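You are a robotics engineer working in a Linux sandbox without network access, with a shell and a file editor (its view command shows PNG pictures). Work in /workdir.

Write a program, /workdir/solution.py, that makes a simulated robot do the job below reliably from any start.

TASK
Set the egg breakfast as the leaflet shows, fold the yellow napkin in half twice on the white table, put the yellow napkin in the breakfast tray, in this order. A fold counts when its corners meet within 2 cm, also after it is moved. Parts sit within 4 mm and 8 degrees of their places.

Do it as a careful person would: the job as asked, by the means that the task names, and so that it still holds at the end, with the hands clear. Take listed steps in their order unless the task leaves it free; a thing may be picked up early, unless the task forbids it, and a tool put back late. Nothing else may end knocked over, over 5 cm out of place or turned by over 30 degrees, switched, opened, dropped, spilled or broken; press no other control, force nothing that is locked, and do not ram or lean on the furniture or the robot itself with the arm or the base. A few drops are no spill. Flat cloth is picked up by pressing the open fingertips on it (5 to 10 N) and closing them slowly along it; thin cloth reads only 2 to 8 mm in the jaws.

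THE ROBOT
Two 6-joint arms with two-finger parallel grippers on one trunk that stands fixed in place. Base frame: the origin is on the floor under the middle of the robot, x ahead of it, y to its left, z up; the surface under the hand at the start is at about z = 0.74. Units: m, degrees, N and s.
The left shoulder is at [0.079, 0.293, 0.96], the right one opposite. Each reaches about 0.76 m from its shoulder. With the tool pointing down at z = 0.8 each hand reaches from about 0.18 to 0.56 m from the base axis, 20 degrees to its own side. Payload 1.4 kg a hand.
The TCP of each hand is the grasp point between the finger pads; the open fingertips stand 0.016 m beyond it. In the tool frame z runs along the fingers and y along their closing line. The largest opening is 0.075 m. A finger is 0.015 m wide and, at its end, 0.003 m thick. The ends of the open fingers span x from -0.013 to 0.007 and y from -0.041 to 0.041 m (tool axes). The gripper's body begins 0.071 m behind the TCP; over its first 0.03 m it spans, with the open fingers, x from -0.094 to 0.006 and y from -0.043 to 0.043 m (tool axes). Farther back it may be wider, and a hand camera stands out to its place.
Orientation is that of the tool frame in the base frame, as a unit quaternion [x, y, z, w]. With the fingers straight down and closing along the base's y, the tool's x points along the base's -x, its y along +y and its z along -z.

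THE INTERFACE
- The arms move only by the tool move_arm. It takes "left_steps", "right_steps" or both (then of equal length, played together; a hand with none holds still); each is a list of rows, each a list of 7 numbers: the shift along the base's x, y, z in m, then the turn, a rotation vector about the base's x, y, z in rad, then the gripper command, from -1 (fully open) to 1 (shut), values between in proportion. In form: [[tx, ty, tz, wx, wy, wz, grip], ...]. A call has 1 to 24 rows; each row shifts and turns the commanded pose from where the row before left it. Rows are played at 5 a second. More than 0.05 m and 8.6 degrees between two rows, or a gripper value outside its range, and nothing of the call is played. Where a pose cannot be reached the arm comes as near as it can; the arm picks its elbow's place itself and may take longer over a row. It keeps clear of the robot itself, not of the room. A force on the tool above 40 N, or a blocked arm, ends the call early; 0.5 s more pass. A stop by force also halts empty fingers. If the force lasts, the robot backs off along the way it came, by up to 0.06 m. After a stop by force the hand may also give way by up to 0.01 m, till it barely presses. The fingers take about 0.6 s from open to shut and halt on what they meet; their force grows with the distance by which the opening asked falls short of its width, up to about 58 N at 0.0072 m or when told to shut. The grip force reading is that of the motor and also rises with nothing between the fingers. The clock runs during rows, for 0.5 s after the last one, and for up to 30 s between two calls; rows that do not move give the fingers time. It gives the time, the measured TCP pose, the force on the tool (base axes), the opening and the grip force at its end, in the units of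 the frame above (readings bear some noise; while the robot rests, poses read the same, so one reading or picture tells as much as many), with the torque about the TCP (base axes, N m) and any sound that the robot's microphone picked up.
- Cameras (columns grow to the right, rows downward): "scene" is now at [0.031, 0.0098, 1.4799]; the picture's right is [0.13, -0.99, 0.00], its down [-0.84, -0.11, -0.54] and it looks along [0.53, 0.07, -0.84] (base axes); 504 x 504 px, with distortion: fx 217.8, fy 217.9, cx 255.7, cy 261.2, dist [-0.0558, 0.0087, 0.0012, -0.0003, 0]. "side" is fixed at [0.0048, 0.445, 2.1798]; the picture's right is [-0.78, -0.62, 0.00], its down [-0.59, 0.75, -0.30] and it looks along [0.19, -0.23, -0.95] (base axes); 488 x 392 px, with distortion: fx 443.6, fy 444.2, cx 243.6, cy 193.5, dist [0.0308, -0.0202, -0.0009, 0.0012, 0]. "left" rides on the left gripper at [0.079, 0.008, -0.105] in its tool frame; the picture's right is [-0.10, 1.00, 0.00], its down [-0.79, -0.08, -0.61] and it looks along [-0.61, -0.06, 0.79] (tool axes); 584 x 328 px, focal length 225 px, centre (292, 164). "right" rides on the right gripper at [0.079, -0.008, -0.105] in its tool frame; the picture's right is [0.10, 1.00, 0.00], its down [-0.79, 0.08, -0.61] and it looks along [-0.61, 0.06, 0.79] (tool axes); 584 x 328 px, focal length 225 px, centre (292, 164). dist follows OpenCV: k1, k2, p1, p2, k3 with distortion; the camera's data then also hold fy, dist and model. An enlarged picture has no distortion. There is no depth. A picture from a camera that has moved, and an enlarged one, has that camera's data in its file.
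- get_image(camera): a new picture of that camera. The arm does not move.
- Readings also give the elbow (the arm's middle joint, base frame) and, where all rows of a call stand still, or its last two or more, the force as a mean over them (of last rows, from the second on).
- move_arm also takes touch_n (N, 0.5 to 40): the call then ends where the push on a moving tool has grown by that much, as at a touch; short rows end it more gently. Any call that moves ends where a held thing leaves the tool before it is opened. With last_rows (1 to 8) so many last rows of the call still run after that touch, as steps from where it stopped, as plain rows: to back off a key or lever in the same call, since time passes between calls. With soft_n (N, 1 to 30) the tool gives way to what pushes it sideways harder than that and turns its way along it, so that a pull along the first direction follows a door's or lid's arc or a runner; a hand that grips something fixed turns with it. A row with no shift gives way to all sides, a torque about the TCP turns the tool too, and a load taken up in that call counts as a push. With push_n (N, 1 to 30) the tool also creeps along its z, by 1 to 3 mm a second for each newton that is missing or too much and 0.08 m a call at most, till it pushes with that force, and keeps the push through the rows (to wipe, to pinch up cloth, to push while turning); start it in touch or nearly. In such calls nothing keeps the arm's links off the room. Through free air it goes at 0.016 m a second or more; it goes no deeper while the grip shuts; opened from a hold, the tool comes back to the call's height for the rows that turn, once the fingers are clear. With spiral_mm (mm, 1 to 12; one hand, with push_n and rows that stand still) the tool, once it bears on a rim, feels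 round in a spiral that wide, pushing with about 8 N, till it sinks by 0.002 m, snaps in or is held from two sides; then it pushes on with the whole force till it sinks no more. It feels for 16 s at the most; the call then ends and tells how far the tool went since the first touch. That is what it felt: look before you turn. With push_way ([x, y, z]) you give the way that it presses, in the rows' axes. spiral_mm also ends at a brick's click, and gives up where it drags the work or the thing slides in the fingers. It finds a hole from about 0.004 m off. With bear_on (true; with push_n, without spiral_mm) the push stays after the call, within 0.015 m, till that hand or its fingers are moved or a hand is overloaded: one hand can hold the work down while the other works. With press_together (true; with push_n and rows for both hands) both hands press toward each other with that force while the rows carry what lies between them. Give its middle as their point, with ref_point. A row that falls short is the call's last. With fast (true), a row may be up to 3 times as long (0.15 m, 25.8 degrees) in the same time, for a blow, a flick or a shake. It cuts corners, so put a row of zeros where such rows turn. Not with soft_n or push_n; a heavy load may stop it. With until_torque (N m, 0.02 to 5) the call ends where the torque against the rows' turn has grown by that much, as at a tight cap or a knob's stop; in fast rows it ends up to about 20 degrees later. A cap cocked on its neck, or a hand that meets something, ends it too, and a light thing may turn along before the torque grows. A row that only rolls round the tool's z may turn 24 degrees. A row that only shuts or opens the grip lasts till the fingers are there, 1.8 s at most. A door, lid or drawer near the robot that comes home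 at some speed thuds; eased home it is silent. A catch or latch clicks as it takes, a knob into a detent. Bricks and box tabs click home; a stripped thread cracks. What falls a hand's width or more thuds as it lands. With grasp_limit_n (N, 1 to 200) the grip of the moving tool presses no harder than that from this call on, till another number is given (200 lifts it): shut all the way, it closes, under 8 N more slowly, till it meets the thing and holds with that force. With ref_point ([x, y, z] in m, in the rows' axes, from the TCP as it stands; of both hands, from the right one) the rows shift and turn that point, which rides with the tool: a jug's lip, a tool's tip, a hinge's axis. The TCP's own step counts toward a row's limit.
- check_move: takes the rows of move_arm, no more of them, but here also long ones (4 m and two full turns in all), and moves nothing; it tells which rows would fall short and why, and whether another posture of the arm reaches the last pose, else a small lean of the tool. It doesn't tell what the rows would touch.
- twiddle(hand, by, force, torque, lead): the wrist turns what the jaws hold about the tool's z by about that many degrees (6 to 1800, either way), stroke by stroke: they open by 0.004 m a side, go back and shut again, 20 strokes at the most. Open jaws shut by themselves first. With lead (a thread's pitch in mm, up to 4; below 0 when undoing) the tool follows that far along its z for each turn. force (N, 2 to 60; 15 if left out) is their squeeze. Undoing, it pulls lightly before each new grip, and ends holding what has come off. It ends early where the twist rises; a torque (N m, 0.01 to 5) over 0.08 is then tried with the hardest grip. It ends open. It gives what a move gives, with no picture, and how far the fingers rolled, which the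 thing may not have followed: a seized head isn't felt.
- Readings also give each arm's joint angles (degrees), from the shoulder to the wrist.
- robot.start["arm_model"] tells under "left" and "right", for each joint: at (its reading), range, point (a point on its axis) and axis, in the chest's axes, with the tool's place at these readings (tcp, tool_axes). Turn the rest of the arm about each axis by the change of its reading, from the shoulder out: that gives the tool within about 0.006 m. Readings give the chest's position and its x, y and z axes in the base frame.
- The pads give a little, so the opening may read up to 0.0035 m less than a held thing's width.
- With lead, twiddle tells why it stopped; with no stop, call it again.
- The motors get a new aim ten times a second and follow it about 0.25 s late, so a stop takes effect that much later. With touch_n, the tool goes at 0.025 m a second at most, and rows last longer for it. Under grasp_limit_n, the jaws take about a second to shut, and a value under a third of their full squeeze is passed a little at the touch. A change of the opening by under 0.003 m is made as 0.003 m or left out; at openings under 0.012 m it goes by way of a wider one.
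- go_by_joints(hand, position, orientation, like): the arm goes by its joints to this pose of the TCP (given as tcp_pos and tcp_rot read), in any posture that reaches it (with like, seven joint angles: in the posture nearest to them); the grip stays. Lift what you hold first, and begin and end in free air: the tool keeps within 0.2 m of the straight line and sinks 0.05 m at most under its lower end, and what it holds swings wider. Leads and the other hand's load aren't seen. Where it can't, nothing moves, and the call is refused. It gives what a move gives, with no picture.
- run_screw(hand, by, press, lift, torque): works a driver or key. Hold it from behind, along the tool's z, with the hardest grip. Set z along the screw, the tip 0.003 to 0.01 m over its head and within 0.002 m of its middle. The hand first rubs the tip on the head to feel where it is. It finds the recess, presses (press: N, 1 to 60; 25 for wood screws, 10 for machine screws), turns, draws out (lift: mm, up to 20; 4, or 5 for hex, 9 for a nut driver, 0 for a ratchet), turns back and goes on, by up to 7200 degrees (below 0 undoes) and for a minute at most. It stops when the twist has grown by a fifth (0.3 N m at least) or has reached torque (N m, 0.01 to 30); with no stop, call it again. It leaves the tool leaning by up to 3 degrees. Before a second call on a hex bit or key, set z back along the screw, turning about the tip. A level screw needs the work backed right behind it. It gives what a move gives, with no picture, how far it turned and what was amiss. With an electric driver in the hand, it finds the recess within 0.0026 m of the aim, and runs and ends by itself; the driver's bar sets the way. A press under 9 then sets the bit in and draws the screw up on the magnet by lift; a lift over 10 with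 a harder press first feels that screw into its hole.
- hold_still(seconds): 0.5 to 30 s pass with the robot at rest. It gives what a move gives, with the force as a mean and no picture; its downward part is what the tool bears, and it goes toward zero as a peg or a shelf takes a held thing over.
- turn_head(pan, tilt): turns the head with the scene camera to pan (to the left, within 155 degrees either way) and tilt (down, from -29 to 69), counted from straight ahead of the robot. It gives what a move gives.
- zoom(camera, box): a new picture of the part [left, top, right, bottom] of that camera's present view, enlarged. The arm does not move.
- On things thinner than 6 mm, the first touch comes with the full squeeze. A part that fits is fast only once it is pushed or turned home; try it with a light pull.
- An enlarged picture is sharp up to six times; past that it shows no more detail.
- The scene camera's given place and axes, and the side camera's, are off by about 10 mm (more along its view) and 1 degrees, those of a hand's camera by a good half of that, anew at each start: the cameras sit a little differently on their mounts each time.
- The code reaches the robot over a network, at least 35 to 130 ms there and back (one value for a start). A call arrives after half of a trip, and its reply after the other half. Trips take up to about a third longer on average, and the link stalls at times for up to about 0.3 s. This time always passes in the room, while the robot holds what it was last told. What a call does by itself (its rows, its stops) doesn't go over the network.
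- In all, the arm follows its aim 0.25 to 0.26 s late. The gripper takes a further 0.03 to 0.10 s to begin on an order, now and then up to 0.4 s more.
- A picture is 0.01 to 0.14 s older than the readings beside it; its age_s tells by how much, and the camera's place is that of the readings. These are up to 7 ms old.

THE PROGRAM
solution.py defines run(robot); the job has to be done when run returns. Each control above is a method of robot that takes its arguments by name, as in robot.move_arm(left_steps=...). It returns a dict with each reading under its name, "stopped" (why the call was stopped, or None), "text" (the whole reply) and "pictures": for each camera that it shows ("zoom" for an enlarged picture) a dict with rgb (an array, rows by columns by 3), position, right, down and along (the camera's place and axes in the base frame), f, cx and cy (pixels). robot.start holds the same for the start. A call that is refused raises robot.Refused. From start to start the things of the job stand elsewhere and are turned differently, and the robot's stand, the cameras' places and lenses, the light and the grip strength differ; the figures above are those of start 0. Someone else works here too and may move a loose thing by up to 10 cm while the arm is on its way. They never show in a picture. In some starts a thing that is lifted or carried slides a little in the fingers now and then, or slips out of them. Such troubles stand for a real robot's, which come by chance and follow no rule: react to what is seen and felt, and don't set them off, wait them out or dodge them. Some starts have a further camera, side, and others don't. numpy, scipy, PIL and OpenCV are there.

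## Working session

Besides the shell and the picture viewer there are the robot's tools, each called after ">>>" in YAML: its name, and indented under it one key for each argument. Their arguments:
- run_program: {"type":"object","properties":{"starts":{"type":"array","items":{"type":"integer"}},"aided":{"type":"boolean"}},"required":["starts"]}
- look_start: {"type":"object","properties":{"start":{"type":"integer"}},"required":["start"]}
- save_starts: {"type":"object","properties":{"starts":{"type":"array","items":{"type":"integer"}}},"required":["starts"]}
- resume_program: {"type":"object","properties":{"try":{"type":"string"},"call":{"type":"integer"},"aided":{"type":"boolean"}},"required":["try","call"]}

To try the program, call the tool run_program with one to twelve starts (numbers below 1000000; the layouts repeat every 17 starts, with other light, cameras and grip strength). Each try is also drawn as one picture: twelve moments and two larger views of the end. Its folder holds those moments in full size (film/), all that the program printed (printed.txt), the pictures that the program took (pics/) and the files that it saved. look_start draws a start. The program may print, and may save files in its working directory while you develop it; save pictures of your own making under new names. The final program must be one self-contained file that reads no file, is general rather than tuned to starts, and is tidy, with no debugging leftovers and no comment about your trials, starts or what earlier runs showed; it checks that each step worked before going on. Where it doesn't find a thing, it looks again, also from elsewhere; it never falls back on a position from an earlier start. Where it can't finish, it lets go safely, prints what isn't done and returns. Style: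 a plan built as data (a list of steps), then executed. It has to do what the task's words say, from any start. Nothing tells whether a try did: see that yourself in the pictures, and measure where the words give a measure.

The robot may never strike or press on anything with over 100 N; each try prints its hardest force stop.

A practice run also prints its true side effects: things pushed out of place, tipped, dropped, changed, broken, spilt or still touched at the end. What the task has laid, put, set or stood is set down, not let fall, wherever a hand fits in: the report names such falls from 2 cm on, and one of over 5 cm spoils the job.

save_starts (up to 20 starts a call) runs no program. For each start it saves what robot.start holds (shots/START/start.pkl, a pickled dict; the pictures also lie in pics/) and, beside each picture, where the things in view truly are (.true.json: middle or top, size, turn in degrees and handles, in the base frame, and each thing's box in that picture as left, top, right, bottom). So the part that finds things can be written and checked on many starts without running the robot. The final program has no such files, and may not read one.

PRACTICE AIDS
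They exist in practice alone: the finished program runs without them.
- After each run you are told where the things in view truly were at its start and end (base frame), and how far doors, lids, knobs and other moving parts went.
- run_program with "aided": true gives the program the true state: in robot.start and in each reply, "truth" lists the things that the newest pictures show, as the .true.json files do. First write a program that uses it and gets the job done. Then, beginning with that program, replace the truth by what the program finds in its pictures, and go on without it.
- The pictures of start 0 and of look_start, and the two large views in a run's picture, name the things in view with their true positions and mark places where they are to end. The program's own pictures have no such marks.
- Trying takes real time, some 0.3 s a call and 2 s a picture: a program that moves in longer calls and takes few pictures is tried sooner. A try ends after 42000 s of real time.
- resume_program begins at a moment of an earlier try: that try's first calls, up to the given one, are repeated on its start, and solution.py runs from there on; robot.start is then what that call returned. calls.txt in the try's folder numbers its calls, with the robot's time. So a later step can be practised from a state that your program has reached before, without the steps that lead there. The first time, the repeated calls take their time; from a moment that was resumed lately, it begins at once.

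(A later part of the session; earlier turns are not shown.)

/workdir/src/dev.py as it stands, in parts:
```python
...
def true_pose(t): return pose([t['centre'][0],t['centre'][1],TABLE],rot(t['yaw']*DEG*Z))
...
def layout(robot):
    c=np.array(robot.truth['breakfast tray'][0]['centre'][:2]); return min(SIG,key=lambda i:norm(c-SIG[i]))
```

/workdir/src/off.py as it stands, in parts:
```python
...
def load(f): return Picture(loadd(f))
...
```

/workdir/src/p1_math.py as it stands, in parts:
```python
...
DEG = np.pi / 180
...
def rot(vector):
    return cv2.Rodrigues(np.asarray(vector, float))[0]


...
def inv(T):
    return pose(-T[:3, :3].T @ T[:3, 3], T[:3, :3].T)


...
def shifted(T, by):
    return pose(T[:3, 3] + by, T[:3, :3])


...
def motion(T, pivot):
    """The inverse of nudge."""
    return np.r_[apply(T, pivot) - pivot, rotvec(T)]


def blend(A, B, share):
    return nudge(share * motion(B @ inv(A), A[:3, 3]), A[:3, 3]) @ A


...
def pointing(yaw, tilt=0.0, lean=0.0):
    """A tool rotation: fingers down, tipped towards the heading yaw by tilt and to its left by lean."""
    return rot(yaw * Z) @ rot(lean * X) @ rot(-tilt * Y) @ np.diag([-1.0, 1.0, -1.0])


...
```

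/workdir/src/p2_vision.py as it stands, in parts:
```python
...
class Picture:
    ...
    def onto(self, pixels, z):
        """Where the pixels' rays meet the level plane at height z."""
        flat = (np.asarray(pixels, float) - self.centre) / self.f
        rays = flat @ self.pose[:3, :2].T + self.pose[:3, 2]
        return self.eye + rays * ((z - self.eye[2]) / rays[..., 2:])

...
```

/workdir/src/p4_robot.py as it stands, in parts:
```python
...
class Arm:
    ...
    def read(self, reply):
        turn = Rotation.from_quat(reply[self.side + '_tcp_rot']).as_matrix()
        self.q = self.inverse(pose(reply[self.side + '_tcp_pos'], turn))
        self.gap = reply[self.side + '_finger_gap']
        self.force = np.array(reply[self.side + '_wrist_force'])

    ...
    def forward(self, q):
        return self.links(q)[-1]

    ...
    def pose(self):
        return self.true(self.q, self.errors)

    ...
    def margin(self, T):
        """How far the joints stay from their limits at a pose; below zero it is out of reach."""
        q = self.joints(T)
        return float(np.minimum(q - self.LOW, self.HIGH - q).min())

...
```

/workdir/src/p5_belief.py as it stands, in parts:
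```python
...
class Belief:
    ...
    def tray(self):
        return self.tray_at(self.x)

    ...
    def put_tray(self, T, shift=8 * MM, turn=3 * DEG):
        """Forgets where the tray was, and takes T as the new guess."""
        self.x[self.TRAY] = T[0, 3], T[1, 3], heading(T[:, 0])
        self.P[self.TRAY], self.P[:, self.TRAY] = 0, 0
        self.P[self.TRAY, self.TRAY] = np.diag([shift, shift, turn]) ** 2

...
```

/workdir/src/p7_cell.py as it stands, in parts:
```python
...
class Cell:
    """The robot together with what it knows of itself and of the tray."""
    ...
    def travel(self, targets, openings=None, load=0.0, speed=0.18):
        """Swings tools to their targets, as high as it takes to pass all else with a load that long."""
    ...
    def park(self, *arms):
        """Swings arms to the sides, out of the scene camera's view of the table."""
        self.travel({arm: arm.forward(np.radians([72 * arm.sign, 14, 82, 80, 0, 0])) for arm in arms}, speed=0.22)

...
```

```bash
cd /workdir && cat src/x_cloth.py src/e12.py src/dev.py src/off.py tmp/feas2.py tmp/fake.py build.sh tmp/lg.sh tmp/z.py tmp/zz.py tmp/cor.py tmp/tab.py
```

```text
VIEWS=[(0,10,0,.42),(35,10,-15,.38),(-30,25,10,.34)]
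def setup(robot,sides):
    c=Cell(robot); body=c.body; b=c.belief
    T=true_pose(robot.truth['breakfast tray'][0]); b.put_tray(T); c.park(*body.arms)
    p=b.look(None,apply(T,box(-.145,.145,-.2,.2,0,.02)))
    b.put_tray(T,1*MM,.4*DEG)
    f=b.see_tray(None,[p],30*MM)
    for a in body.arms[::-1]:
        if a.side in sides:
            c.calibrate(a,VIEWS)
            if a.side=='right': c.park(a)
    return c
def corners(robot): return np.array(robot.truth['yellow napkin'][0]['own_corners'])
def shot(c,label='',around=None):
    robot=c.body.robot; K=corners(robot); y=c.belief.tray[1,3]
    c.belief.look(None,box(.2,.68,y+.08,y+.56) if around is None else around)
    t=robot.truth['yellow napkin'][0]
    robot.say(label,mm(corners(robot)).astype(int).tolist(),t.get('top_z'),t.get('lies_open'))
def st(arm): return f'z{mm(arm.pose[2,3]-TABLE)} F{arm.force[2]} g{mm(arm.gap)}'
def pairs(K): return 'd01 %d d23 %d d03 %d d12 %d'%tuple(1000*norm(K[i,:2]-K[j,:2]) for i,j in ((0,1),(2,3),(0,3),(1,2)))
def level(h): return np.array([np.cos(h),np.sin(h),0])
def virtual(c):
    for (x,r),sh in zip(TRAY.RINGS,(CUP,SALT,PEPPER,CUP)):
        T=c.belief.tray@pose([x,TRAY.RING_Y,TRAY.FLOOR]); c.things.append(Thing(sh,T))
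        if sh is CUP: c.things.append(Thing(BROWN_EGG,shifted(T,.019*Z)))
def hand(k):
    R=pointing(*k[3:]); return pose(k[:3]-R@np.array([np.clip(k[4]/.3,0,1)*6*MM,0,16*MM]),R)
def poses(ks): return {a:hand(k) for a,k in ks.items()}
def stance(c,wish,opening,flat=False,start=None):
    arms=list(wish)
    def make(x): return {a:np.r_[wish[a][:4],x[2*i:2*i+2]] for i,a in enumerate(arms)}
    x0=np.concatenate([wish[a][4:] for a in arms])
    def parts(x):
        Ts=poses(make(x))
        return min(a.margin(shifted(T,.02*Z*flat)) for a,T in Ts.items()),min(c.clearance(a,T,opening,touching=True) for a,T in Ts.items()),c.apart(Ts,opening)
    def cost(x):
        Ts=poses(make(x)); v=((x-x0)**2).sum()/.5**2+(max(0,50*MM-c.apart(Ts,opening))/(10*MM))**2
        for a,T in Ts.items(): v+=(max(0,8*DEG-a.margin(shifted(T,.02*Z*flat)))/(2.5*DEG))**2+(max(0,12*MM-c.clearance(a,T,opening,touching=True))/(4*MM))**2
        return v
    x=x0.copy() if start is None else np.concatenate([start[a][4:] for a in arms]); best=cost(x); step=12*DEG
    ways=np.eye(len(x))[::2 if flat else 1]
    while step>1*DEG:
        for d in np.vstack([ways,-ways]):
            v=cost(x+step*d)
            if v<best-1e-4: x,best=x+step*d,v; break
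        else: step/=2
    c.why=parts(x),best
    return make(x)
def route(c,first,wishes,opening=4*MM):
    ks=[first]; worst=np.ones(3)
    for w in wishes: ks.append(stance(c,w,opening,start=ks[-1])); worst=np.minimum(worst,c.why[0])
    c.worst=f'margin {worst[0]/DEG:.0f} clear {worst[1]*1000:.0f} apart {worst[2]*1000:.0f}'
    return ks
def through(ks,speed):
    keys={a:np.array([k[a] for k in ks]) for a in ks[0]}
    d=np.max([np.maximum(np.linalg.norm(np.diff(k[:,:3],axis=0),axis=1),.14*np.linalg.norm(np.diff(k[:,3:],axis=0),axis=1)) for k in keys.values()],axis=0)
    s=np.r_[0,np.cumsum(d+1e-6)]; e=eased(s[-1],speed)*s[-1]
    return {a:[hand(r) for r in np.array([np.interp(e,s,c) for c in k.T]).T] for a,k in keys.items()}
def go(c,first,wishes,speed=.08,label='go',rest=0,opening=4*MM):
    ks=route(c,first,wishes,opening); paths=through(ks,speed)
    m=min(a.margin(T) for a,P in paths.items() for T in P)
    r=c.body.move(paths,free=False,rest=rest)
    c.body.robot.say(label,c.worst,f'{m/DEG:.0f}',[(st(a),mm(a.pose[:3,3]-paths[a][-1][:3,3]).round().astype(int).tolist(),(ks[-1][a][4:]/DEG).round().astype(int).tolist()) for a in paths])
    if r['stopped']: raise Trouble('stopped')
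    return ks[-1]
def pair(c,M,z,h,half,tilts=(0,0),leans=(0,0)):
    return {a:np.r_[M[:2]+s*half*level(h)[:2],TABLE+z,h-np.pi*f,t,l*(1-2*f)] for a,s,t,l,f in zip(c.body.arms,(1,-1),tilts,leans,(half<.11,0))}
def moved(ks,by): return {a:k+np.r_[by,0,0,0] for a,k in ks.items()}
def press(body,Ts,force):
    aims={}
    for a,T in Ts.items():
        a.push=np.zeros(3); aims[a]=[a.aim_at(P) for P in a.line(T,.035)]
        for k in (.33,.66,1,1,1): a.push=-k*force*Z; aims[a].append(a.aim_at(T))
    return body.play(aims)
def unload(body,Ts,by):
    for a in Ts: a.push=np.zeros(3)
    body.move({a:[shifted(T,by*Z)]*2 for a,T in Ts.items()},free=False)
def close(body,arms,to,step=7*MM):
    o=min(a.opening for a in arms); n=max(1,int(round(abs(o-to)/step)))+2*(to==0)
    body.play({a:[shifted(a.aim,(-1)**k*.0002*Y*(k<n-1)) for k in range(n)] for a in arms},{a:np.linspace(o,to,n+1-2*(to==0))[1:] for a in arms})
def pinch(c,ks,force=8,stages=(.055,),opening=OPEN,look=False):
    body=c.body; robot=body.robot; ks=stance(c,ks,opening,True); Ts=poses(ks); why=c.why
    above=stance(c,moved(ks,.06*Z),opening)
    c.travel(poses(above),{a:opening for a in ks})
    low=moved(ks,.016*Z); body.move(through([above,low],.07),rest=1); body.settle(poses(low),1.5*MM,2)
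    rep=lambda n:robot.say(n,[(st(a),mm(a.pose[:2,3]-T[:2,3]).round().astype(int).tolist()) for a,T in Ts.items()])
    robot.say('stance',[round(k[4]/DEG) for k in ks.values()],mm(why[0][1:]),round(why[0][0]/DEG))
    press(body,Ts,4); rep('touched')
    Ts={a:shifted(T,(a.pose[2,3]-T[2,3])*Z) for a,T in Ts.items()}
    for to in (*stages,0):
        unload(body,Ts,4*MM); press(body,Ts,force); close(body,ks,to); rep(f'closed {to}')
        if look:
            for a in Ts: c.belief.look(a,apply(a.pose,box(-.03,.03,-.05,.05,-.01,.016)))
    for a in Ts: a.push=np.zeros(3); a.touch=Ts[a][2,3]-hand(ks[a])[2,3]
    return {a:k+np.r_[0,0,a.touch,0,0,0] for a,k in ks.items()}
def let_go(c,k,way,by=.05):
    c.body.play({a:[a.aim]*2 for a in k},{a:[14*MM] for a in k})
    return go(c,k,[moved(k,by*way),moved(k,by*way+.04*Z),moved(k,by*way+.09*Z)],.06,'let go',opening=14*MM)
def lift_and_lay(c,k,end,h2,way,leans,shots,hang=.14,widen=0,drag=.03,floor=0.):
    L,R=c.body.arms; M=(k[L][:3]+k[R][:3])/2; e=k[L][:3]-k[R][:3]; h=heading(e); half=norm(e[:2])/2+widen
    dz=lambda w:{a:v+np.r_[0,0,a.touch,0,0,0] for a,v in w.items()}
    tilts=[k[a][4] for a in (L,R)]; s=-np.sign(way@level(h2+np.pi/2)); leans=s*np.array(leans)*DEG; top=hang+.015+floor
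    S=end-(hang+drag)*way
    W=[pair(c,M,z,h,half,tilts) for z in (.04,.1,top)]+[pair(c,M+(S-M)*f,top,h+(h2-h)*f,half,tilts,leans*f) for f in np.linspace(0,1,7)[1:]]
    k=go(c,k,map(dz,W),label='lifted',rest=2); shots('lifted')
    W=[pair(c,S+(hang+.005)*f*way,top+(floor+.012-top)*f,h2,half,tilts,leans) for f in (.25,.5,.75,1)]+[pair(c,end,floor+.009,h2,half,tilts,leans)]
    k=go(c,k,map(dz,W),label='laid'); shots('laid')
    return k
def tips(c,a,r=.05): return apply(a.pose,box(-.03,.03,-r,r,-.02,.016))
def eyes(c,arms,r=.05):
    for a in arms: c.belief.look(a,tips(c,a,r) if r else None)
def k3(robot): return mm(corners(robot)-[0,0,TABLE]).round().astype(int).tolist()
def offs(K): return ' '.join(f'{i}{j}:{mm(K[i]-K[j]).round().astype(int).tolist()}' for i,j in ((0,3),(1,2),(0,1),(3,2)) if norm(K[i]-K[j])<.12)
def slide(c,a,p,q,yaw,force=4):
    body=c.body; k={a:np.r_[p[:2],TABLE,yaw,0,0]}; k=stance(c,k,4*MM); above=stance(c,moved(k,.05*Z),4*MM,start=k)
    c.travel(poses(above),{a:0.}); low=moved(k,.014*Z); body.move(through([above,low],.07),rest=1); body.settle(poses(low),1.*MM,2)
    T=hand(k[a]); T=shifted(T,getattr(a,'touch',0)*Z); press(body,{a:T},force); s0=st(a); p0=a.pose[:3,3]
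    U=shifted(T,np.r_[(q-p)[:2],0]); body.play({a:[a.aim_at(P) for P in a.line(U,.03,start=T)+[U,U]]})
    body.robot.say('slid',s0,st(a),'wanted',mm((q-p)[:2]),'got',mm((a.pose[:3,3]-p0)[:2]))
    a.push=np.zeros(3); U=shifted(T,np.r_[(a.pose[:3,3]-T[:3,3])[:2],0]); body.move({a:[shifted(U,z*Z) for z in (.003,.008,.02,.04,.06)]},free=False)
FAKE=False
@recorded
def run(robot):
    V={10:'shallow',13:'drag',6:'shallow',14:'drag'}[layout(robot)]
    c=setup(robot,['left','right']); body=c.body; L,R=body.arms; virtual(c)
    K=corners(robot); near=robot.truth['white table'][0]['top'][0]-.34; ty=apply(c.belief.tray,box(-.12,.12,-.172,.172,0,0))[:,1].max()
    view=box(near-.02,near+.44,ty-.05,ty+.45,TABLE,TABLE+.05)
    def shots(label): c.belief.look(None,view); robot.say('   ',label,k3(robot),offs(corners(robot)))
    r,l=(K[0]+K[3])/2,(K[1]+K[2])/2; M=(r+l)/2; h=heading(l-r); half=norm(l-r)/2-.025
    def at(P,z,h,half,lean=0): return {b:np.r_[P[:2]+sg*half*level(h)[:2],TABLE+z+getattr(b,'touch',0),h-np.pi*(b is L),0,sg*lean*DEG] for b,sg in ((L,1),(R,-1))}
    k=pinch(c,at(M,0,h,half)); shots('closed')
    if min(L.gap,R.gap)<1*MM: return
    half+=4*MM; y=max(M[1],ty+.195); x1=max(near+.06,.31); x0=x1+.25; H=np.pi/2
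    P=lambda x:np.array([x,y,0])
    k=go(c,k,[at(M,.05,h,half),at(M,.11,h,half),at((M+P(x0))/2,.155,H,half,15),at(P(x0),.155,H,half,30)],label='lifted',rest=2); shots('lifted'); eyes(c,k,0)
    way={'shallow':[(.25,.125),(.5,.09),(.75,.055),(.95,.025)],'drag':[(.2,.11),(.4,.065),(.55,.04),(.95,.035)]}[V]
    k=go(c,k,[at(P(x0+f*(x1-x0)),z,H,half,35) for f,z in way],label='trailed'); shots('trailed'); eyes(c,k,0)
    k=go(c,k,[at(P(x1),.008,H,half,35)],label='down')
    body.play({a:[a.aim]*2 for a in k},{a:[16*MM] for a in k}); robot.say('opened',offs(corners(robot)))
    k=go(c,k,[moved(k,-.05*X),moved(k,-.05*X+.04*Z),moved(k,-.03*X+.09*Z)],.06,'let go',opening=16*MM)
    c.park(L,R); shots('fold 1')
    K=corners(robot)
    if FAKE: K=np.array([[x1+.14,y-.18,TABLE],[x1+.14,y+.18,TABLE],[x1+.15,y+.18,TABLE],[x1+.15,y-.18,TABLE]])
    want=K[2]-K[1]
    if norm(want)<.01: want=want+.012*X
    p=K[1]-.02*X-.02*Y; slide(c,L,p,p+want,0); shots('slid')
    if not FAKE: K=corners(robot)
    r,l=(K[0]+K[3])/2,(K[1]+K[2])/2; h=heading(l-r)-np.pi/2; M=(r+l)/2-.075*level(h)
    one=lambda P,z,h,lean=0:{L:np.r_[P[:2],TABLE+z+getattr(L,'touch',0),h,0,lean*DEG]}
    k=pinch(c,one(M,-L.touch,h),look=True); shots('closed')
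    if L.gap<1*MM: return
    y1=ty+.08; y0=y1+.25; x=max(M[0],near+.12); P=lambda y:np.array([x,y,0])
    k=go(c,k,[one(M,.05,h),one(M,.11,h),one((M+P(y0))/2,.16,0,15),one(P(y0),.16,0,30)],label='lifted',rest=2); shots('lifted')
    k=go(c,k,[one(P(y0+f*(y1-y0)),z,0,40) for f,z in way],label='trailed'); shots('trailed')
    k=go(c,k,[one(P(y1),.01,0,40)],label='down')
    body.play({a:[a.aim]*2 for a in k},{a:[20*MM] for a in k}); robot.say('opened',offs(corners(robot)))
    k=go(c,k,[moved(k,-.035*Y+.02*Z),moved(k,-.05*Y+.05*Z),moved(k,-.03*Y+.1*Z)],.06,'let go',opening=20*MM)
    c.park(L); shots('fold 2')

# ---- development only
import pickle, time, traceback, base64, zlib
np.set_printoptions(precision=2,suppress=True,linewidth=220,legacy='1.25')
def strip(r):
    return {a:(b if a!='pictures' else {c:{x:y for x,y in d.items() if x!='rgb'} for c,d in b.items()}) for a,b in r.items() if a!='text'}
class Recorder:
    def __init__(s,robot):
        s.robot=robot; s.start=robot.start; s.Refused=robot.Refused; s.log=[('start',{},strip(robot.start))]; s.truth={}; s.lines=[]; s.t=0; s.t0=time.time(); s.note(robot.start)
    def note(s,r):
        s.t=r.get('t',s.t)
        if 'truth' in r:
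            s.seen=r['truth']
            for n in {t['name'] for t in r['truth']}: s.truth[n]=[t for t in r['truth'] if t['name']==n]
    def __getattr__(s,name):
        def call(**k):
            r=getattr(s.robot,name)(**k); s.log.append((name,k,dict(strip(r),text=r.get('text','')[:3000]))); s.note(r)
            odd=[l for l in r.get('text','').split('\n') if l.strip() and not l.startswith(('t:','left_','right_','chest','head','truth','picture','zoom','scene')) and 'joints allow' not in l]
            if odd and name not in ('zoom','get_image'): s.say('!!',name,' | '.join(odd)[:300])
            return r
        return call
    def say(s,*a): s.lines.append(f'[{len(s.log)-1} t={s.t:.0f} r={time.time()-s.t0:.0f}] '+' '.join(map(str,a)))
def recorded(fn):
    def run(robot):
        rec=Recorder(robot)
        try: fn(rec)
        except Exception: print(traceback.format_exc()[-1500:])
        finally: pickle.dump(rec.log,open('log.pkl','wb')); open('log.txt','w').write('\n'.join(rec.lines)+'\n')
    return run
def mm(v): return np.round(np.asarray(v)*1000,1)
def true_pose(t): return pose([t['centre'][0],t['centre'][1],TABLE],rot(t['yaw']*DEG*Z))
SIG={0: [0.46, -0.02], 1: [0.444, -0.028], 2: [0.522, -0.155], 3: [0.502, -0.083], 4: [0.393, -0.063], 5: [0.479, -0.115], 6: [0.467, -0.162], 7: [0.455, -0.119], 8: [0.491, -0.028], 9: [0.526, -0.123], 10: [0.525, -0.217], 11: [0.406, -0.057], 12: [0.461, -0.113], 13: [0.41, -0.108], 14: [0.477, -0.071], 15: [0.404, -0.137], 16: [0.495, -0.242]}
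def layout(robot):
    c=np.array(robot.truth['breakfast tray'][0]['centre'][:2]); return min(SIG,key=lambda i:norm(c-SIG[i]))
# offline helpers
import glob, json, pickle, sys, time
exec(''.join(open(f).read() for f in sorted(glob.glob('/workdir/src/p[0-9]*.py'))))
np.set_printoptions(precision=2,suppress=True,linewidth=220,legacy='1.25')
def loadd(f):
    d=json.load(open(f.replace('.png','.json'))); d['rgb']=cv2.imread(f)[...,::-1].copy(); return d
def load(f): return Picture(loadd(f))
def draw(p,P,col=(255,0,255),k=1,im=None):
    im=cv2.resize(p.rgb,None,fx=k,fy=k,interpolation=cv2.INTER_CUBIC) if im is None else im
    P=P[p.depth(P)>0.01]
    for u in (p.project(P)+.5)*k-.5:
        if 0<=u[0]<im.shape[1]-2 and 0<=u[1]<im.shape[0]-2: x,y=int(u[0]+.5),int(u[1]+.5); im[y:y+2,x:x+2]=col
    return im
def overlay(p,shape,T,col=(255,0,255),k=1,im=None):
    return draw(p,apply(T,np.vstack([e for e,_ in shape.edges(apply(inv(T),p.eye),p.f)])[:,:3]),col,k,im)
def grid(ims,cols,f='tmp/m.png',scale=1):
    h=max(i.shape[0] for i in ims); w=max(i.shape[1] for i in ims); rows=-(-len(ims)//cols)
    M=np.zeros((rows*h,cols*w,3),np.uint8)
    for k,i in enumerate(ims): M[k//cols*h:k//cols*h+i.shape[0],k%cols*w:k%cols*w+i.shape[1]]=i
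    cv2.imwrite(f,cv2.resize(M,None,fx=scale,fy=scale,interpolation=cv2.INTER_AREA)[...,::-1])
class Replay:
    """Plays back a run's replies."""
    class Refused(Exception): pass
    class End(BaseException): pass
    def __init__(s,d,strict=False):
        s.d=d; s.log=pickle.load(open(d+'/log.pkl','rb')); s.k=0; s.strict=strict
        files=sorted(glob.glob(d+'/pics/*.png')); nums=sorted({int(f.split('/')[-1].split('_')[0]) for f in files})
        ks=[k for k,l in enumerate(s.log) if l[2].get('pictures')]
        s.num=dict(zip(ks,nums)) if len(ks)==len(nums) else dict(zip(ks[::-1],nums[::-1])); s.start=s.reply(0)
    def reply(s,k):
        r=dict(s.log[k][2]); r['pictures']={c:dict(v,rgb=cv2.imread(f'{s.d}/pics/{s.num[k]:03d}_{c}.png')[...,::-1].copy()) for c,v in r.get('pictures',{}).items()}
        return r
    def __getattr__(s,name):
        def call(**k):
            s.k+=1
            if s.k>=len(s.log) or s.log[s.k][0]!=name: raise Replay.End(f'replay ends at {s.k}: {name}')
            return s.reply(s.k)
        return call
def mkpic(o):
    c=o['cam']; p=Picture(dict(rgb=o['rgb'],position=c[:3,3],right=c[:3,0],down=c[:3,1],along=c[:3,2],f=o['f'],cx=o['c'][0]+.5,cy=o['c'][1]+.5)); p.blocked=o['blocked']; return p
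def dots(p,shape,T,k,col=(0,255,255),im=None):
    im=cv2.resize(p.rgb,None,fx=k,fy=k,interpolation=cv2.INTER_CUBIC) if im is None else im
    P=apply(T,np.vstack([e for e,_ in shape.edges(apply(inv(T),p.eye),p.f)])[:,:3]); u=p.project(P); u=u[p.shows(u)&(p.depth(P)>.01)]
    for x,y in ((u+.5)*k-.5+.5).astype(int): im[y,x]=col
    return im
def measure(p,T,edges,det,width=1.5):
    """measured offsets along normals, for shape fitting"""
    P=apply(T,edges[:,:3]); u=p.project(P); seen=p.shows(u)&(p.depth(P)>.02)
    E=Edges(p,T,edges,det,int(2.5*width+2))
    if not E.count: return None
    off=np.zeros(E.count)
    for _ in range(4):
        w=E.strength*np.exp(-.5*((E.offsets-off[:,None])/width)**2); tot=w.sum(1); off=w@E.offsets/(tot+1e-12)
    return seen,E.pixels+off[:,None]*E.normal,E.normal,E.share*tot/(tot+1)/(1+(off/width)**2)
def shapefit(views,model,th,sd,widths=(3,2,1.5,1.2,1.2),psd=(.02,.05)):
    """views: list of [pictures, T]; model(th,eye,ref)->list of (edges,detector) with a fixed count for given ref"""
    th=np.array(th,float); th0=th.copy(); sd=np.array(sd,float); n=len(th)
    for width in widths:
        N=np.diag(1/sd**2); g=(th0-th)/sd**2; keep=[]; ss=sw=0
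        for v in views:
            pics,T=v[:2]; Js=[];rs=[];ws=[]; piv=T[:3,3]
            for p in pics:
                eye=apply(inv(T),p.eye); base=model(th,eye,th); pert=[model(th+1e-2*e,eye,th) for e in np.eye(n)]
                for k,(ed,det) in enumerate(base):
                    if len(ed)==0: continue
                    m=measure(p,T,ed,det,width)
                    if m is None: continue
                    seen,u,nn,w=m; f=lambda P:((p.project(P[seen])-u)*nn).sum(1); P=apply(T,ed[:,:3]); r=f(P)
                    J=[(f(apply(nudge(1e-5*e,piv),P))-r)/1e-5 for e in np.eye(6)]+[(f(apply(T,q[k][0][:,:3]))-r)/1e-2 for q in pert]
                    Js.append(np.array(J).T); rs.append(r); ws.append(w)
            if not Js: continue
            J=np.vstack(Js); r=np.concatenate(rs); w=np.concatenate(ws)/.5**2; ss+=(w*r*r).sum(); sw+=w.sum()
            A=J.T@(J*w[:,None]); b=-J.T@(w*r); A[:6,:6]+=np.linalg.inv(v[2] if len(v)>2 else spread(*psd))
            Ai=np.linalg.inv(A[:6,:6]); N+=A[6:,6:]-A[6:,:6]@Ai@A[:6,6:]; g+=b[6:]-A[6:,:6]@Ai@b[:6]; keep.append((v,Ai,A[:6,6:],b[:6]))
        d=np.linalg.solve(N,g); th+=d
        for v,Ai,B,b in keep: v[1]=nudge(Ai@(b-B@d),v[1][:3,3])@v[1]
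    print('rms px',round(np.sqrt(ss/sw),3),'\n th',th,'\n sd',np.sqrt(np.diag(np.linalg.inv(N))))
    return th
exec(open('src/off.py').read())
st=pickle.load(open('shots/0/start.pkl','rb')); L,R=Arm('left',st),Arm('right',st)
def flat(h,p,roll,cam):
    # tool pointing at heading h, pitched down p, closing line in the vertical plane (+roll); cam=+1: camera on the left of the heading
    return pointing(h*DEG,(90-p)*DEG)@rot((cam*90+roll)*DEG*Z)
for cam in (1,-1):
    print(cam,flat(0,0,0,cam)[:,0])
def table(a,P,hs,cam,ps=(0,10,20,30,40,50,60)):
    out=[]
    for h in hs:
        ok=[p for p in ps if a.margin(pose(P,flat(h,p,0,cam)))>4*DEG]
        out.append(f'{h}:{ok[0] if ok else "-"}' + (f'..{ok[-1]}' if ok and ok[-1]!=ps[-1] else ''))
    return ' '.join(out)
print('L at left edge (least pitch for each heading)')
for y in (.31,.41,.51):
  for x in (.25,.3,.35,.42,.5,.6):
    print(y,x,'cam+',table(L,[x,y+.01,.74],(-135,-110,-90,-70,-45,-20,0),1),' | cam-',table(L,[x,y+.01,.74],(-135,-110,-90,-70,-45,-20,0),-1))
print('R at near edge')
for x in (.196,.246,.296):
  for y in (-.03,.06,.16,.25):
    print(x,y,'cam+',table(R,[x,y,.74],(0,30,60,90,110),1),' | cam-',table(R,[x,y,.74],(0,30,60,90,110),-1))
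print('R placing')
for x in (.4,.46,.52):
  for y in (-.03,.06,.16):
    print(x,y,'cam+',table(R,[x,y,.75],(30,60,90,110,135),1),' | cam-',table(R,[x,y,.75],(30,60,90,110,135),-1))
print('L near edge')
for x in (.196,.246,.296):
  for y in (0,.1,.2,.3):
    print(x,y,'cam+',table(L,[x,y,.74],(0,-30,-60,-90,-110),1),' | cam-',table(L,[x,y,.74],(0,-30,-60,-90,-110),-1))
# dry run with a fake robot: ideal kinematics, no pictures
import sys
exec(open('src/off.py').read()); exec(open('src/dev.py').read()); exec(open('src/x_cloth.py').read()); exec(open(sys.argv[1]).read())
import os
class Fake:
    class Refused(Exception): pass
    def __init__(s,i):
        s.start=pickle.load(open(f'shots/{i}/start.pkl','rb')); tr=json.load(open(f'shots/{i}/pics/000_scene.true.json')); s.start['truth']=tr if isinstance(tr,list) else tr['things']
        s.T={a:pose(s.start[a+'_tcp_pos'],Rotation.from_quat(s.start[a+'_tcp_rot']).as_matrix()) for a in ('left','right')}; s.t=0
    def move_arm(s,left_steps=(),right_steps=(),**k):
        r=dict(stopped=None,text='')
        for a,rows in (('left',left_steps),('right',right_steps)):
            for w in rows: s.T[a]=nudge(np.array(w[:6]),s.T[a][:3,3])@s.T[a]
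            r.update({a+'_tcp_pos':s.T[a][:3,3],a+'_tcp_rot':Rotation.from_matrix(s.T[a][:3,:3]).as_quat(),a+'_finger_gap':.002,a+'_wrist_force':[0,0,0],a+'_gripper_force':0})
        s.t+=.2*max(len(left_steps),len(right_steps))+.5; r['t']=s.t
        return r
def setup(robot,sides):
    c=Cell(robot); c.belief.put_tray(true_pose(robot.truth['breakfast tray'][0])); c.park(*c.body.arms); return c
def shot(*a): pass
Arm.give=lambda s,q:np.zeros(6)
Belief.look=lambda *a:None
FAKE=True
Arm.learn=lambda s,b:None
Arm.FRICTION=Arm.FRICTION*1e-3
for i in map(int,sys.argv[2:]):
    f=Fake(i); os.chdir('tmp'); run(f); os.chdir('..'); print(i,open('tmp/log.txt').read()[-int(os.environ.get('N',300)):])
#!/bin/bash
cd /workdir
if [ -z "$1" ]; then cat src/p[0-9]*.py > solution.py; else cat src/p[0-9]*.py src/dev.py "$@" > solution.py; fi
python3 -c "import ast;ast.parse(open('solution.py').read())" && wc -l solution.py
#!/bin/bash
# lg.sh run starts...
r=$1; shift
for s in "$@"; do echo "== $s"; grep -v " lag \|joints allow" runs/${r}_start$s/log.txt | sed "s/  */ /g; s/'//g; s/ r=[0-9]*//" | grep -v "${V:-zzzz}" | cut -c1-${W:-200}; done
import sys,glob,cv2,numpy as np
# z.py run scale cols starts... : all scene zooms after the first
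run,scale,cols=sys.argv[1],float(sys.argv[2]),int(sys.argv[3]); ims=[]
for s in sys.argv[4:]:
    s,_,sel=s.partition(':')
    F=sorted(glob.glob(f'runs/{run}_start{s}/pics/*zoom.png'))[1:]
    if sel: F=eval(f'F[{sel}]') if ':' in sel else [F[int(k)] for k in sel.split(',')]
    for f in F:
        im=cv2.resize(cv2.imread(f),None,fx=scale,fy=scale,interpolation=cv2.INTER_AREA); cv2.putText(im,s+'/'+f.split('/')[-1][:3],(2,12),0,.45,(0,0,255),1); ims.append(im)
h=max(i.shape[0] for i in ims); w=max(i.shape[1] for i in ims); M=np.zeros((-(-len(ims)//cols)*h,cols*w,3),np.uint8)
for k,i in enumerate(ims): M[k//cols*h:k//cols*h+i.shape[0],k%cols*w:k%cols*w+i.shape[1]]=i
cv2.imwrite('tmp/m.png',M)
import sys,cv2,numpy as np
exec(open('src/off.py').read())
cols=int(sys.argv[1]); k=float(sys.argv[2]); ims=[]
for f in sys.argv[3:]:
    r,s,n=f.split('/'); im=cv2.imread(glob.glob(f'runs/{r}_start{s}/pics/{int(n):03d}_*.png')[0])[...,::-1]
    g=cv2.createCLAHE(4,(2,2)).apply(cv2.GaussianBlur(im[...,0].copy(),(0,0),1.2)); o=cv2.resize(np.dstack([g,g,im[...,2]]),None,fx=k,fy=k,interpolation=cv2.INTER_AREA); cv2.putText(o,f,(2,12),0,.45,(255,0,0),1); ims.append(o)
grid(ims,cols)
import sys,pickle,numpy as np
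np.set_printoptions(precision=0,suppress=True,linewidth=220)
run=sys.argv[1]
for s in sys.argv[2:]:
    L=pickle.load(open(f'runs/{run}_start{s}/log.pkl','rb')); last=None; print('==',s)
    for k,(n,a,r) in enumerate(L):
        for t in r.get('truth',[]):
            if t['name']=='yellow napkin':
                K=np.array(t['own_corners'])*1000
                if last is None or np.abs(K-last).max()>2:
                    print(k,n,K.round().astype(int).tolist(),t.get('top_z'),t.get('lies_open'),[ (np.array(r[x+'_tcp_pos'])*1000).round().astype(int).tolist() for x in ('left','right') if x+'_tcp_pos' in r]); last=K
    print(t if 0 else [t for t in L[0][2]['truth'] if t['name']=='yellow napkin'])
import json,numpy as np
sig={}
for i in range(17):
    tr=json.load(open(f'shots/{i}/pics/000_scene.true.json')); tr=tr if isinstance(tr,list) else tr['things']
    g=lambda n:[t for t in tr if t['name']==n]
    K=np.array(g('yellow napkin')[0]['own_corners'])[:,:2]; top=g('white table')[0]['top']; near=top[0]-.34; left=top[1]+.7
    t=g('breakfast tray')[0]; c=np.array(t['centre'][:2]); a=np.radians(t['yaw']); u=np.array([np.cos(a),np.sin(a)]); v=np.array([-u[1],u[0]])
    C=np.array([c+.12*s*u+.172*w*v for s in(-1,1) for w in(-1,1)]); C=C[np.argsort(-C[:,1])[:2]]; C=C[np.argsort(C[:,0])]
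    print(i,'near %.0f left %.0f'%(near*1e3,left*1e3),'K',(K*1000).round().astype(int).tolist(),'gap K2,K3',((K[2:,0]-near)*1000).round(),'leftgap',((left-K[1:3,1])*1000).round(),'tray left side',(C*1000).round().astype(int).tolist(),round(t['yaw']))
    sig[i]=[round(float(x),3) for x in c]
print(sig)
```

View /workdir/start0/pics/000_scene.png

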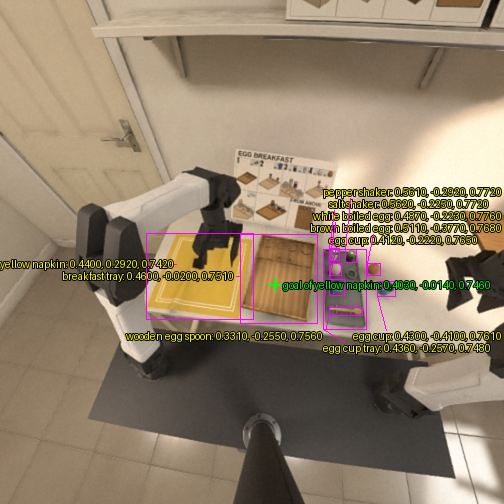

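```bash
cd /workdir
grep -l check_move src/*.py; grep -h -A3 -i "fall short\|falls short" runs/00[1-4]*/printed.txt | cut -c1-400 | head -20; python3 tmp/tab.py | cut -c1-220; python3 - <<'E'
exec(open('src/off.py').read())
p=load('start0/pics/000_scene.png')
for z in (0,.74,.95): print(z,p.onto([[88,418],[455,478],[262,430],[130,345],[430,345]],z))
import pickle
L=pickle.load(open('runs/014_start13/log.pkl','rb'))
print([l[2]['text'][-420:] for l in L[1:] if "body" in l[2].get('text','')][:1])
E
```

```text
src/e1.py
{'stopped': None, 'text': 'right hand would fall short: row 1 (row 1: the arm is stretched; short by 0.234 m and 0.0 degrees; no clear posture reaches the last pose from here)', 'right hand would fall short': 'row 1 (row 1: the arm is stretched; short by 0.234 m and 0.0 degrees; no clear posture reaches the last pose from here)', 'truth': [{'name': 'breakfast tray', 'centre': [0.46, -0.02, 0.751],
0 near 256 left 510 K [[619, 116], [619, 469], [259, 466], [259, 116]] gap K2,K3 [3. 3.] leftgap [41. 44.] tray left side [[301, 117], [644, 81]] -96
1 near 256 left 510 K [[623, 143], [624, 496], [264, 493], [263, 144]] gap K2,K3 [8. 7.] leftgap [14. 17.] tray left side [[283, 107], [626, 77]] -95
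2 near 306 left 360 K [[693, -49], [696, 305], [336, 304], [333, -45]] gap K2,K3 [30. 27.] leftgap [55. 56.] tray left side [[338, -54], [681, -18]] -84
3 near 306 left 460 K [[669, 109], [657, 463], [298, 447], [309, 98]] gap K2,K3 [-8.  3.] leftgap [-3. 13.] tray left side [[315, 12], [656, 60]] -82
4 near 206 left 460 K [[607, 104], [567, 456], [210, 412], [249, 64]] gap K2,K3 [ 4. 43.] leftgap [ 4. 48.] tray left side [[225, 63], [569, 51]] -92
5 near 256 left 410 K [[612, 16], [632, 369], [273, 386], [252, 38]] gap K2,K3 [17. -4.] leftgap [41. 24.] tray left side [[307, 5], [651, 5]] -90
6 near 256 left 360 K [[633, 11], [608, 363], [250, 334], [274, -14]] gap K2,K3 [-6. 18.] leftgap [-3. 26.] tray left side [[293, -45], [637, -39]] -89
7 near 256 left 410 K [[630, 38], [651, 391], [292, 408], [271, 60]] gap K2,K3 [36. 15.] leftgap [19.  2.] tray left side [[273, -14], [616, 16]] -85
8 near 256 left 510 K [[667, 157], [651, 511], [292, 491], [307, 142]] gap K2,K3 [36. 51.] leftgap [-1. 19.] tray left side [[326, 101], [669, 83]] -93
9 near 306 left 410 K [[695, 29], [720, 382], [361, 403], [336, 55]] gap K2,K3 [55. 30.] leftgap [28.  7.] tray left side [[358, 3], [702, -9]] -92
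10 near 306 left 310 K [[702, -53], [703, 300], [343, 298], [342, -52]] gap K2,K3 [37. 36.] leftgap [10. 12.] tray left side [[360, -88], [703, -106]] -93
11 near 206 left 460 K [[582, 94], [562, 447], [203, 422], [223, 74]] gap K2,K3 [-3. 17.] leftgap [13. 38.] tray left side [[232, 60], [576, 66]] -89
12 near 256 left 410 K [[632, 44], [607, 397], [249, 368], [273, 19]] gap K2,K3 [-7. 17.] leftgap [13. 42.] tray left side [[298, 19], [641, -5]] -94
13 near 206 left 410 K [[600, 23], [601, 376], [240, 373], [240, 24]] gap K2,K3 [34. 34.] leftgap [34. 37.] tray left side [[234, 6], [578, 18]] 92
14 near 256 left 460 K [[650, 73], [651, 426], [290, 423], [290, 74]] gap K2,K3 [34. 34.] leftgap [34. 37.] tray left side [[301, 43], [645, 55]] 92
15 near 206 left 410 K [[581, 40], [593, 393], [234, 402], [221, 53]] gap K2,K3 [28. 15.] leftgap [17.  8.] tray left side [[239, -8], [582, -26]] -93
16 near 256 left 310 K [[623, -89], [678, 260], [321, 312], [267, -33]] gap K2,K3 [65. 11.] leftgap [50. -2.] tray left side [[327, -116], [671, -128]] -92
{0: [0.46, -0.02], 1: [0.444, -0.028], 2: [0.522, -0.155], 3: [0.502, -0.083], 4: [0.393, -0.063], 5: [0.479, -0.115], 6: [0.467, -0.162], 7: [0.455, -0.119], 8: [0.491, -0.028], 9: [0.526, -0.123], 10: [0.525, -0.217], 
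0 [[-0.17  0.91  0.  ]
 [-0.17 -1.01 -0.  ]
 [-0.1  -0.04  0.  ]
 [ 0.22  0.85  0.  ]
 [ 0.47 -1.07  0.  ]]
0.74 [[-0.07  0.46  0.74]
 [-0.07 -0.5   0.74]
 [-0.03 -0.02  0.74]
 [ 0.13  0.43  0.74]
 [ 0.25 -0.53  0.74]]
0.95 [[-0.04  0.33  0.95]
 [-0.04 -0.35  0.95]
 [-0.02 -0.01  0.95]
 [ 0.1   0.31  0.95]
 [ 0.19 -0.38  0.95]]
["1148, -0.0959, 1.141]\nright hand out of reach, approached as far as the arm can: row 4 (row 4: the arm would meet the robot's body; short by 0.01 m and 0.0 degrees)\nleft joints allow a turn about the tool's z of: [20.0, -230.0]\nright joints allow a turn about the tool's z of: [10.0, 0.0]\nchest position: [0.0002, -0.0, 0.9601]\nchest axes: [[1.0, 0.0, 0.0], [0.0, 1.0, 0.0], [0.0, 0.0, 1.0]]\nhead pan, tilt: [-4.8, 62.5]"]
```

View /workdir/start0/pics/000_side.png

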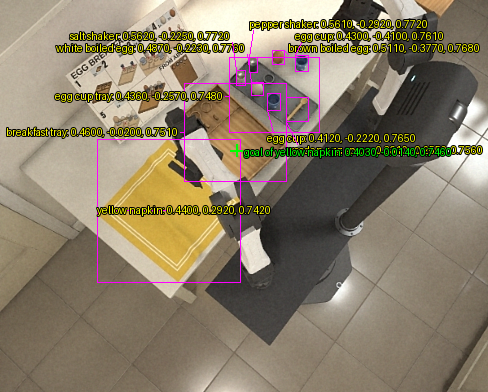

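```bash
cd /workdir && cat > src/e13.py <<'E'
def flat(h,p,roll=0,cam=-1): return pointing(h*DEG,(90-p)*DEG)@rot((cam*90+roll)*DEG*Z)
@recorded
def run(robot):
    c=Cell(robot); body=c.body; L,R=body.arms; c.belief.put_tray(true_pose(robot.truth['breakfast tray'][0])); c.park(L,R)
    V=layout(robot); rng=np.random.default_rng(V); U=rng.uniform
    a,home,pos,hs,ps={0:(R,pose([.33,-.05,.95],flat(60,55)),((.06,.22),(-.15,.3),(.72,1.15)),(10,110),(15,90)),
        1:(L,pose([.35,.4,.9],flat(-20,55)),((.12,.3),(.28,.55),(.72,.9)),(-70,20),(15,80)),
        2:(L,pose([.38,.15,.9],flat(-20,55)),((.12,.3),(-.1,.25),(.74,.95)),(-70,40),(15,90))}[V]
    c.travel({a:home}); out=[]; A=a.forward(a.q)
    while len(out)<500:
        T=pose([U(*p) for p in pos],flat(U(*hs),U(*ps),U(-45,45))); S=shifted(T,.16*X)
        if min(a.margin(blend(S,T,s)) for s in (0,.5,1))<2*DEG or min(a.margin(blend(A,S,s)) for s in (.33,.66))<0: continue
        rows=[[*motion(Q@inv(P),P[:3,3]).tolist(),0.] for P,Q in ((A,S),(S,T))]
        r=robot.robot.check_move(**{a.side+'_steps':rows}); out.append((a.side,S,T,r['text']))
    pickle.dump(out,open('probe.pkl','wb'))
    for ar,ref in ((a,None),):
        for cam in ('left','right'): robot.get_image(camera=cam)
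E
./build.sh src/e13.py; python3 - <<'E'
exec(open('src/off.py').read())
p=load('start0/pics/000_side.png')
for z in (.9,.95): print(z,(p.onto([[205,288],[270,345],[349,222],[300,190]],z)*1000).round())
E
```

```text
893 solution.py
0.9 [[164. 418. 900.]
 [-73. 425. 900.]
 [-46.   5. 900.]
 [127.  15. 900.]]
0.95 [[158. 419. 950.]
 [-70. 425. 950.]
 [-44.  22. 950.]
 [122.  32. 950.]]
```

>>> run_program:
  starts: [0,1,2]
  aided: true

```text
start 0: the program ran to its end; ended at 92 s after 507 calls; force stops 0; side effects: none; picture: runs/015_start0/film.png
truly, at the start (base frame, m): breakfast tray middle [0.46, -0.02, 0.751], turned -96.0 degrees; egg cup middle [0.412, -0.222, 0.765], turned -91.0 degrees; brown boiled egg middle [0.511, -0.377, 0.768], turned -163.0 degrees; egg cup middle [0.43, -0.41, 0.761], turned 118.0 degrees; white boiled egg middle [0.487, -0.223, 0.776], turned -91.0 degrees; salt shaker middle [0.562, -0.225, 0.772], turned -91.0 degrees; pepper shaker middle [0.561, -0.292, 0.772], turned -91.0 degrees; wooden egg spoon middle [0.331, -0.255, 0.756], turned -91.0 degrees; yellow napkin middle [0.44, 0.292, 0.742], its own corners [[0.619, 0.116, 0.74], [0.619, 0.469, 0.74], [0.259, 0.466, 0.74], [0.259, 0.116, 0.74]], 100% lying open; white table top [0.596, -0.19, 0.74], turned 90.0 degrees; breakfast tray top [0.403, -0.014, 0.746], turned -96.0 degrees; egg cup tray middle [0.436, -0.257, 0.748], turned -91.0 degrees
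truly, at the end (base frame, m): breakfast tray middle [0.46, -0.02, 0.751], turned -96.0 degrees; egg cup middle [0.412, -0.222, 0.765], turned -91.0 degrees; brown boiled egg middle [0.511, -0.377, 0.768], turned -163.0 degrees; egg cup middle [0.43, -0.41, 0.761], turned 118.0 degrees; white boiled egg middle [0.487, -0.223, 0.776], turned -91.0 degrees; salt shaker middle [0.562, -0.225, 0.772], turned -91.0 degrees; pepper shaker middle [0.561, -0.292, 0.772], turned -91.0 degrees; wooden egg spoon middle [0.331, -0.255, 0.756], turned -91.0 degrees; yellow napkin middle [0.44, 0.292, 0.742], its own corners [[0.619, 0.116, 0.74], [0.619, 0.469, 0.74], [0.259, 0.466, 0.74], [0.259, 0.116, 0.74]], 100% lying open; white table top [0.596, -0.19, 0.74], turned 90.0 degrees; breakfast tray top [0.403, -0.014, 0.746], turned -96.0 degrees; egg cup tray middle [0.436, -0.257, 0.748], turned -91.0 degrees

start 1: the program ran to its end; ended at 52 s after 505 calls; force stops 0; side effects: none; picture: runs/015_start1/film.png
truly, at the start (base frame, m): breakfast tray middle [0.444, -0.028, 0.751], turned -95.0 degrees; egg cup middle [0.431, -0.229, 0.765], turned -87.0 degrees; brown boiled egg middle [0.509, -0.293, 0.776], turned -87.0 degrees; egg cup middle [0.434, -0.297, 0.765], turned -87.0 degrees; white boiled egg middle [0.424, -0.413, 0.768], turned 34.0 degrees; salt shaker middle [0.58, -0.22, 0.772], turned -87.0 degrees; pepper shaker middle [0.584, -0.288, 0.772], turned -87.0 degrees; wooden egg spoon middle [0.353, -0.268, 0.756], turned -87.0 degrees; yellow napkin middle [0.444, 0.319, 0.742], its own corners [[0.623, 0.143, 0.74], [0.624, 0.496, 0.74], [0.264, 0.493, 0.74], [0.263, 0.144, 0.74]], 100% lying open; white table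 top [0.596, -0.19, 0.74], turned 90.0 degrees; breakfast tray top [0.387, -0.024, 0.746], turned -95.0 degrees; egg cup tray middle [0.457, -0.261, 0.748], turned -87.0 degrees
truly, at the end (base frame, m): breakfast tray middle [0.444, -0.028, 0.751], turned -95.0 degrees; egg cup middle [0.431, -0.229, 0.765], turned -87.0 degrees; brown boiled egg middle [0.509, -0.293, 0.776], turned -87.0 degrees; egg cup middle [0.434, -0.297, 0.765], turned -87.0 degrees; white boiled egg middle [0.424, -0.413, 0.768], turned 34.0 degrees; salt shaker middle [0.58, -0.22, 0.772], turned -87.0 degrees; pepper shaker middle [0.584, -0.288, 0.772], turned -87.0 degrees; wooden egg spoon middle [0.353, -0.268, 0.756], turned -87.0 degrees; yellow napkin middle [0.444, 0.319, 0.742], its own corners [[0.623, 0.143, 0.74], [0.624, 0.496, 0.74], [0.264, 0.493, 0.74], [0.263, 0.144, 0.74]], 100% lying open; white table top [0.596, -0.19, 0.74], turned 90.0 degrees; breakfast tray top [0.387, -0.024, 0.746], turned -95.0 degrees

start 2: the program ran to its end; ended at 48 s after 505 calls; force stops 0; side effects: none; picture: runs/015_start2/film.png
truly, at the start (base frame, m): breakfast tray middle [0.522, -0.155, 0.751], turned -84.0 degrees; egg cup middle [0.528, -0.554, 0.761], turned 168.0 degrees; brown boiled egg middle [0.538, -0.445, 0.776], turned -94.0 degrees; egg cup middle [0.465, -0.41, 0.765], turned 130.0 degrees; white boiled egg middle [0.542, -0.377, 0.776], turned -94.0 degrees; salt shaker middle [0.617, -0.382, 0.772], turned -94.0 degrees; pepper shaker middle [0.613, -0.45, 0.772], turned -94.0 degrees; wooden egg spoon middle [0.385, -0.401, 0.756], turned -94.0 degrees; yellow napkin middle [0.515, 0.129, 0.742], its own corners [[0.693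, -0.049, 0.74], [0.696, 0.305, 0.74], [0.336, 0.304, 0.74], [0.333, -0.045, 0.74]], 100% lying open; white table top [0.646, -0.34, 0.74], turned 90.0 degrees; breakfast tray top [0.465, -0.162, 0.746], turned -84.0 degrees; egg cup tray middle [0.49, -0.407, 0.748], turned -94.0 degrees
truly, at the end (base frame, m): breakfast tray middle [0.522, -0.155, 0.751], turned -84.0 degrees; egg cup middle [0.528, -0.554, 0.761], turned 168.0 degrees; brown boiled egg middle [0.538, -0.445, 0.776], turned -94.0 degrees; egg cup middle [0.465, -0.41, 0.765], turned 130.0 degrees; white boiled egg middle [0.542, -0.377, 0.776], turned -94.0 degrees; salt shaker middle [0.617, -0.382, 0.772], turned -94.0 degrees; pepper shaker middle [0.613, -0.45, 0.772], turned -94.0 degrees; wooden egg spoon middle [0.385, -0.401, 0.756], turned -94.0 degrees; yellow napkin middle [0.515, 0.129, 0.742], its own corners [[0.693, -0.049, 0.74], [0.696, 0.305, 0.74], [0.336, 0.304, 0.74], [0.333, -0.045, 0.74]], 100% lying open; white table top [0.646, -0.34, 0.74], turned 90.0 degrees; breakfast tray top [0.465, -0.162, 0.746], turned -84.0 degrees
```

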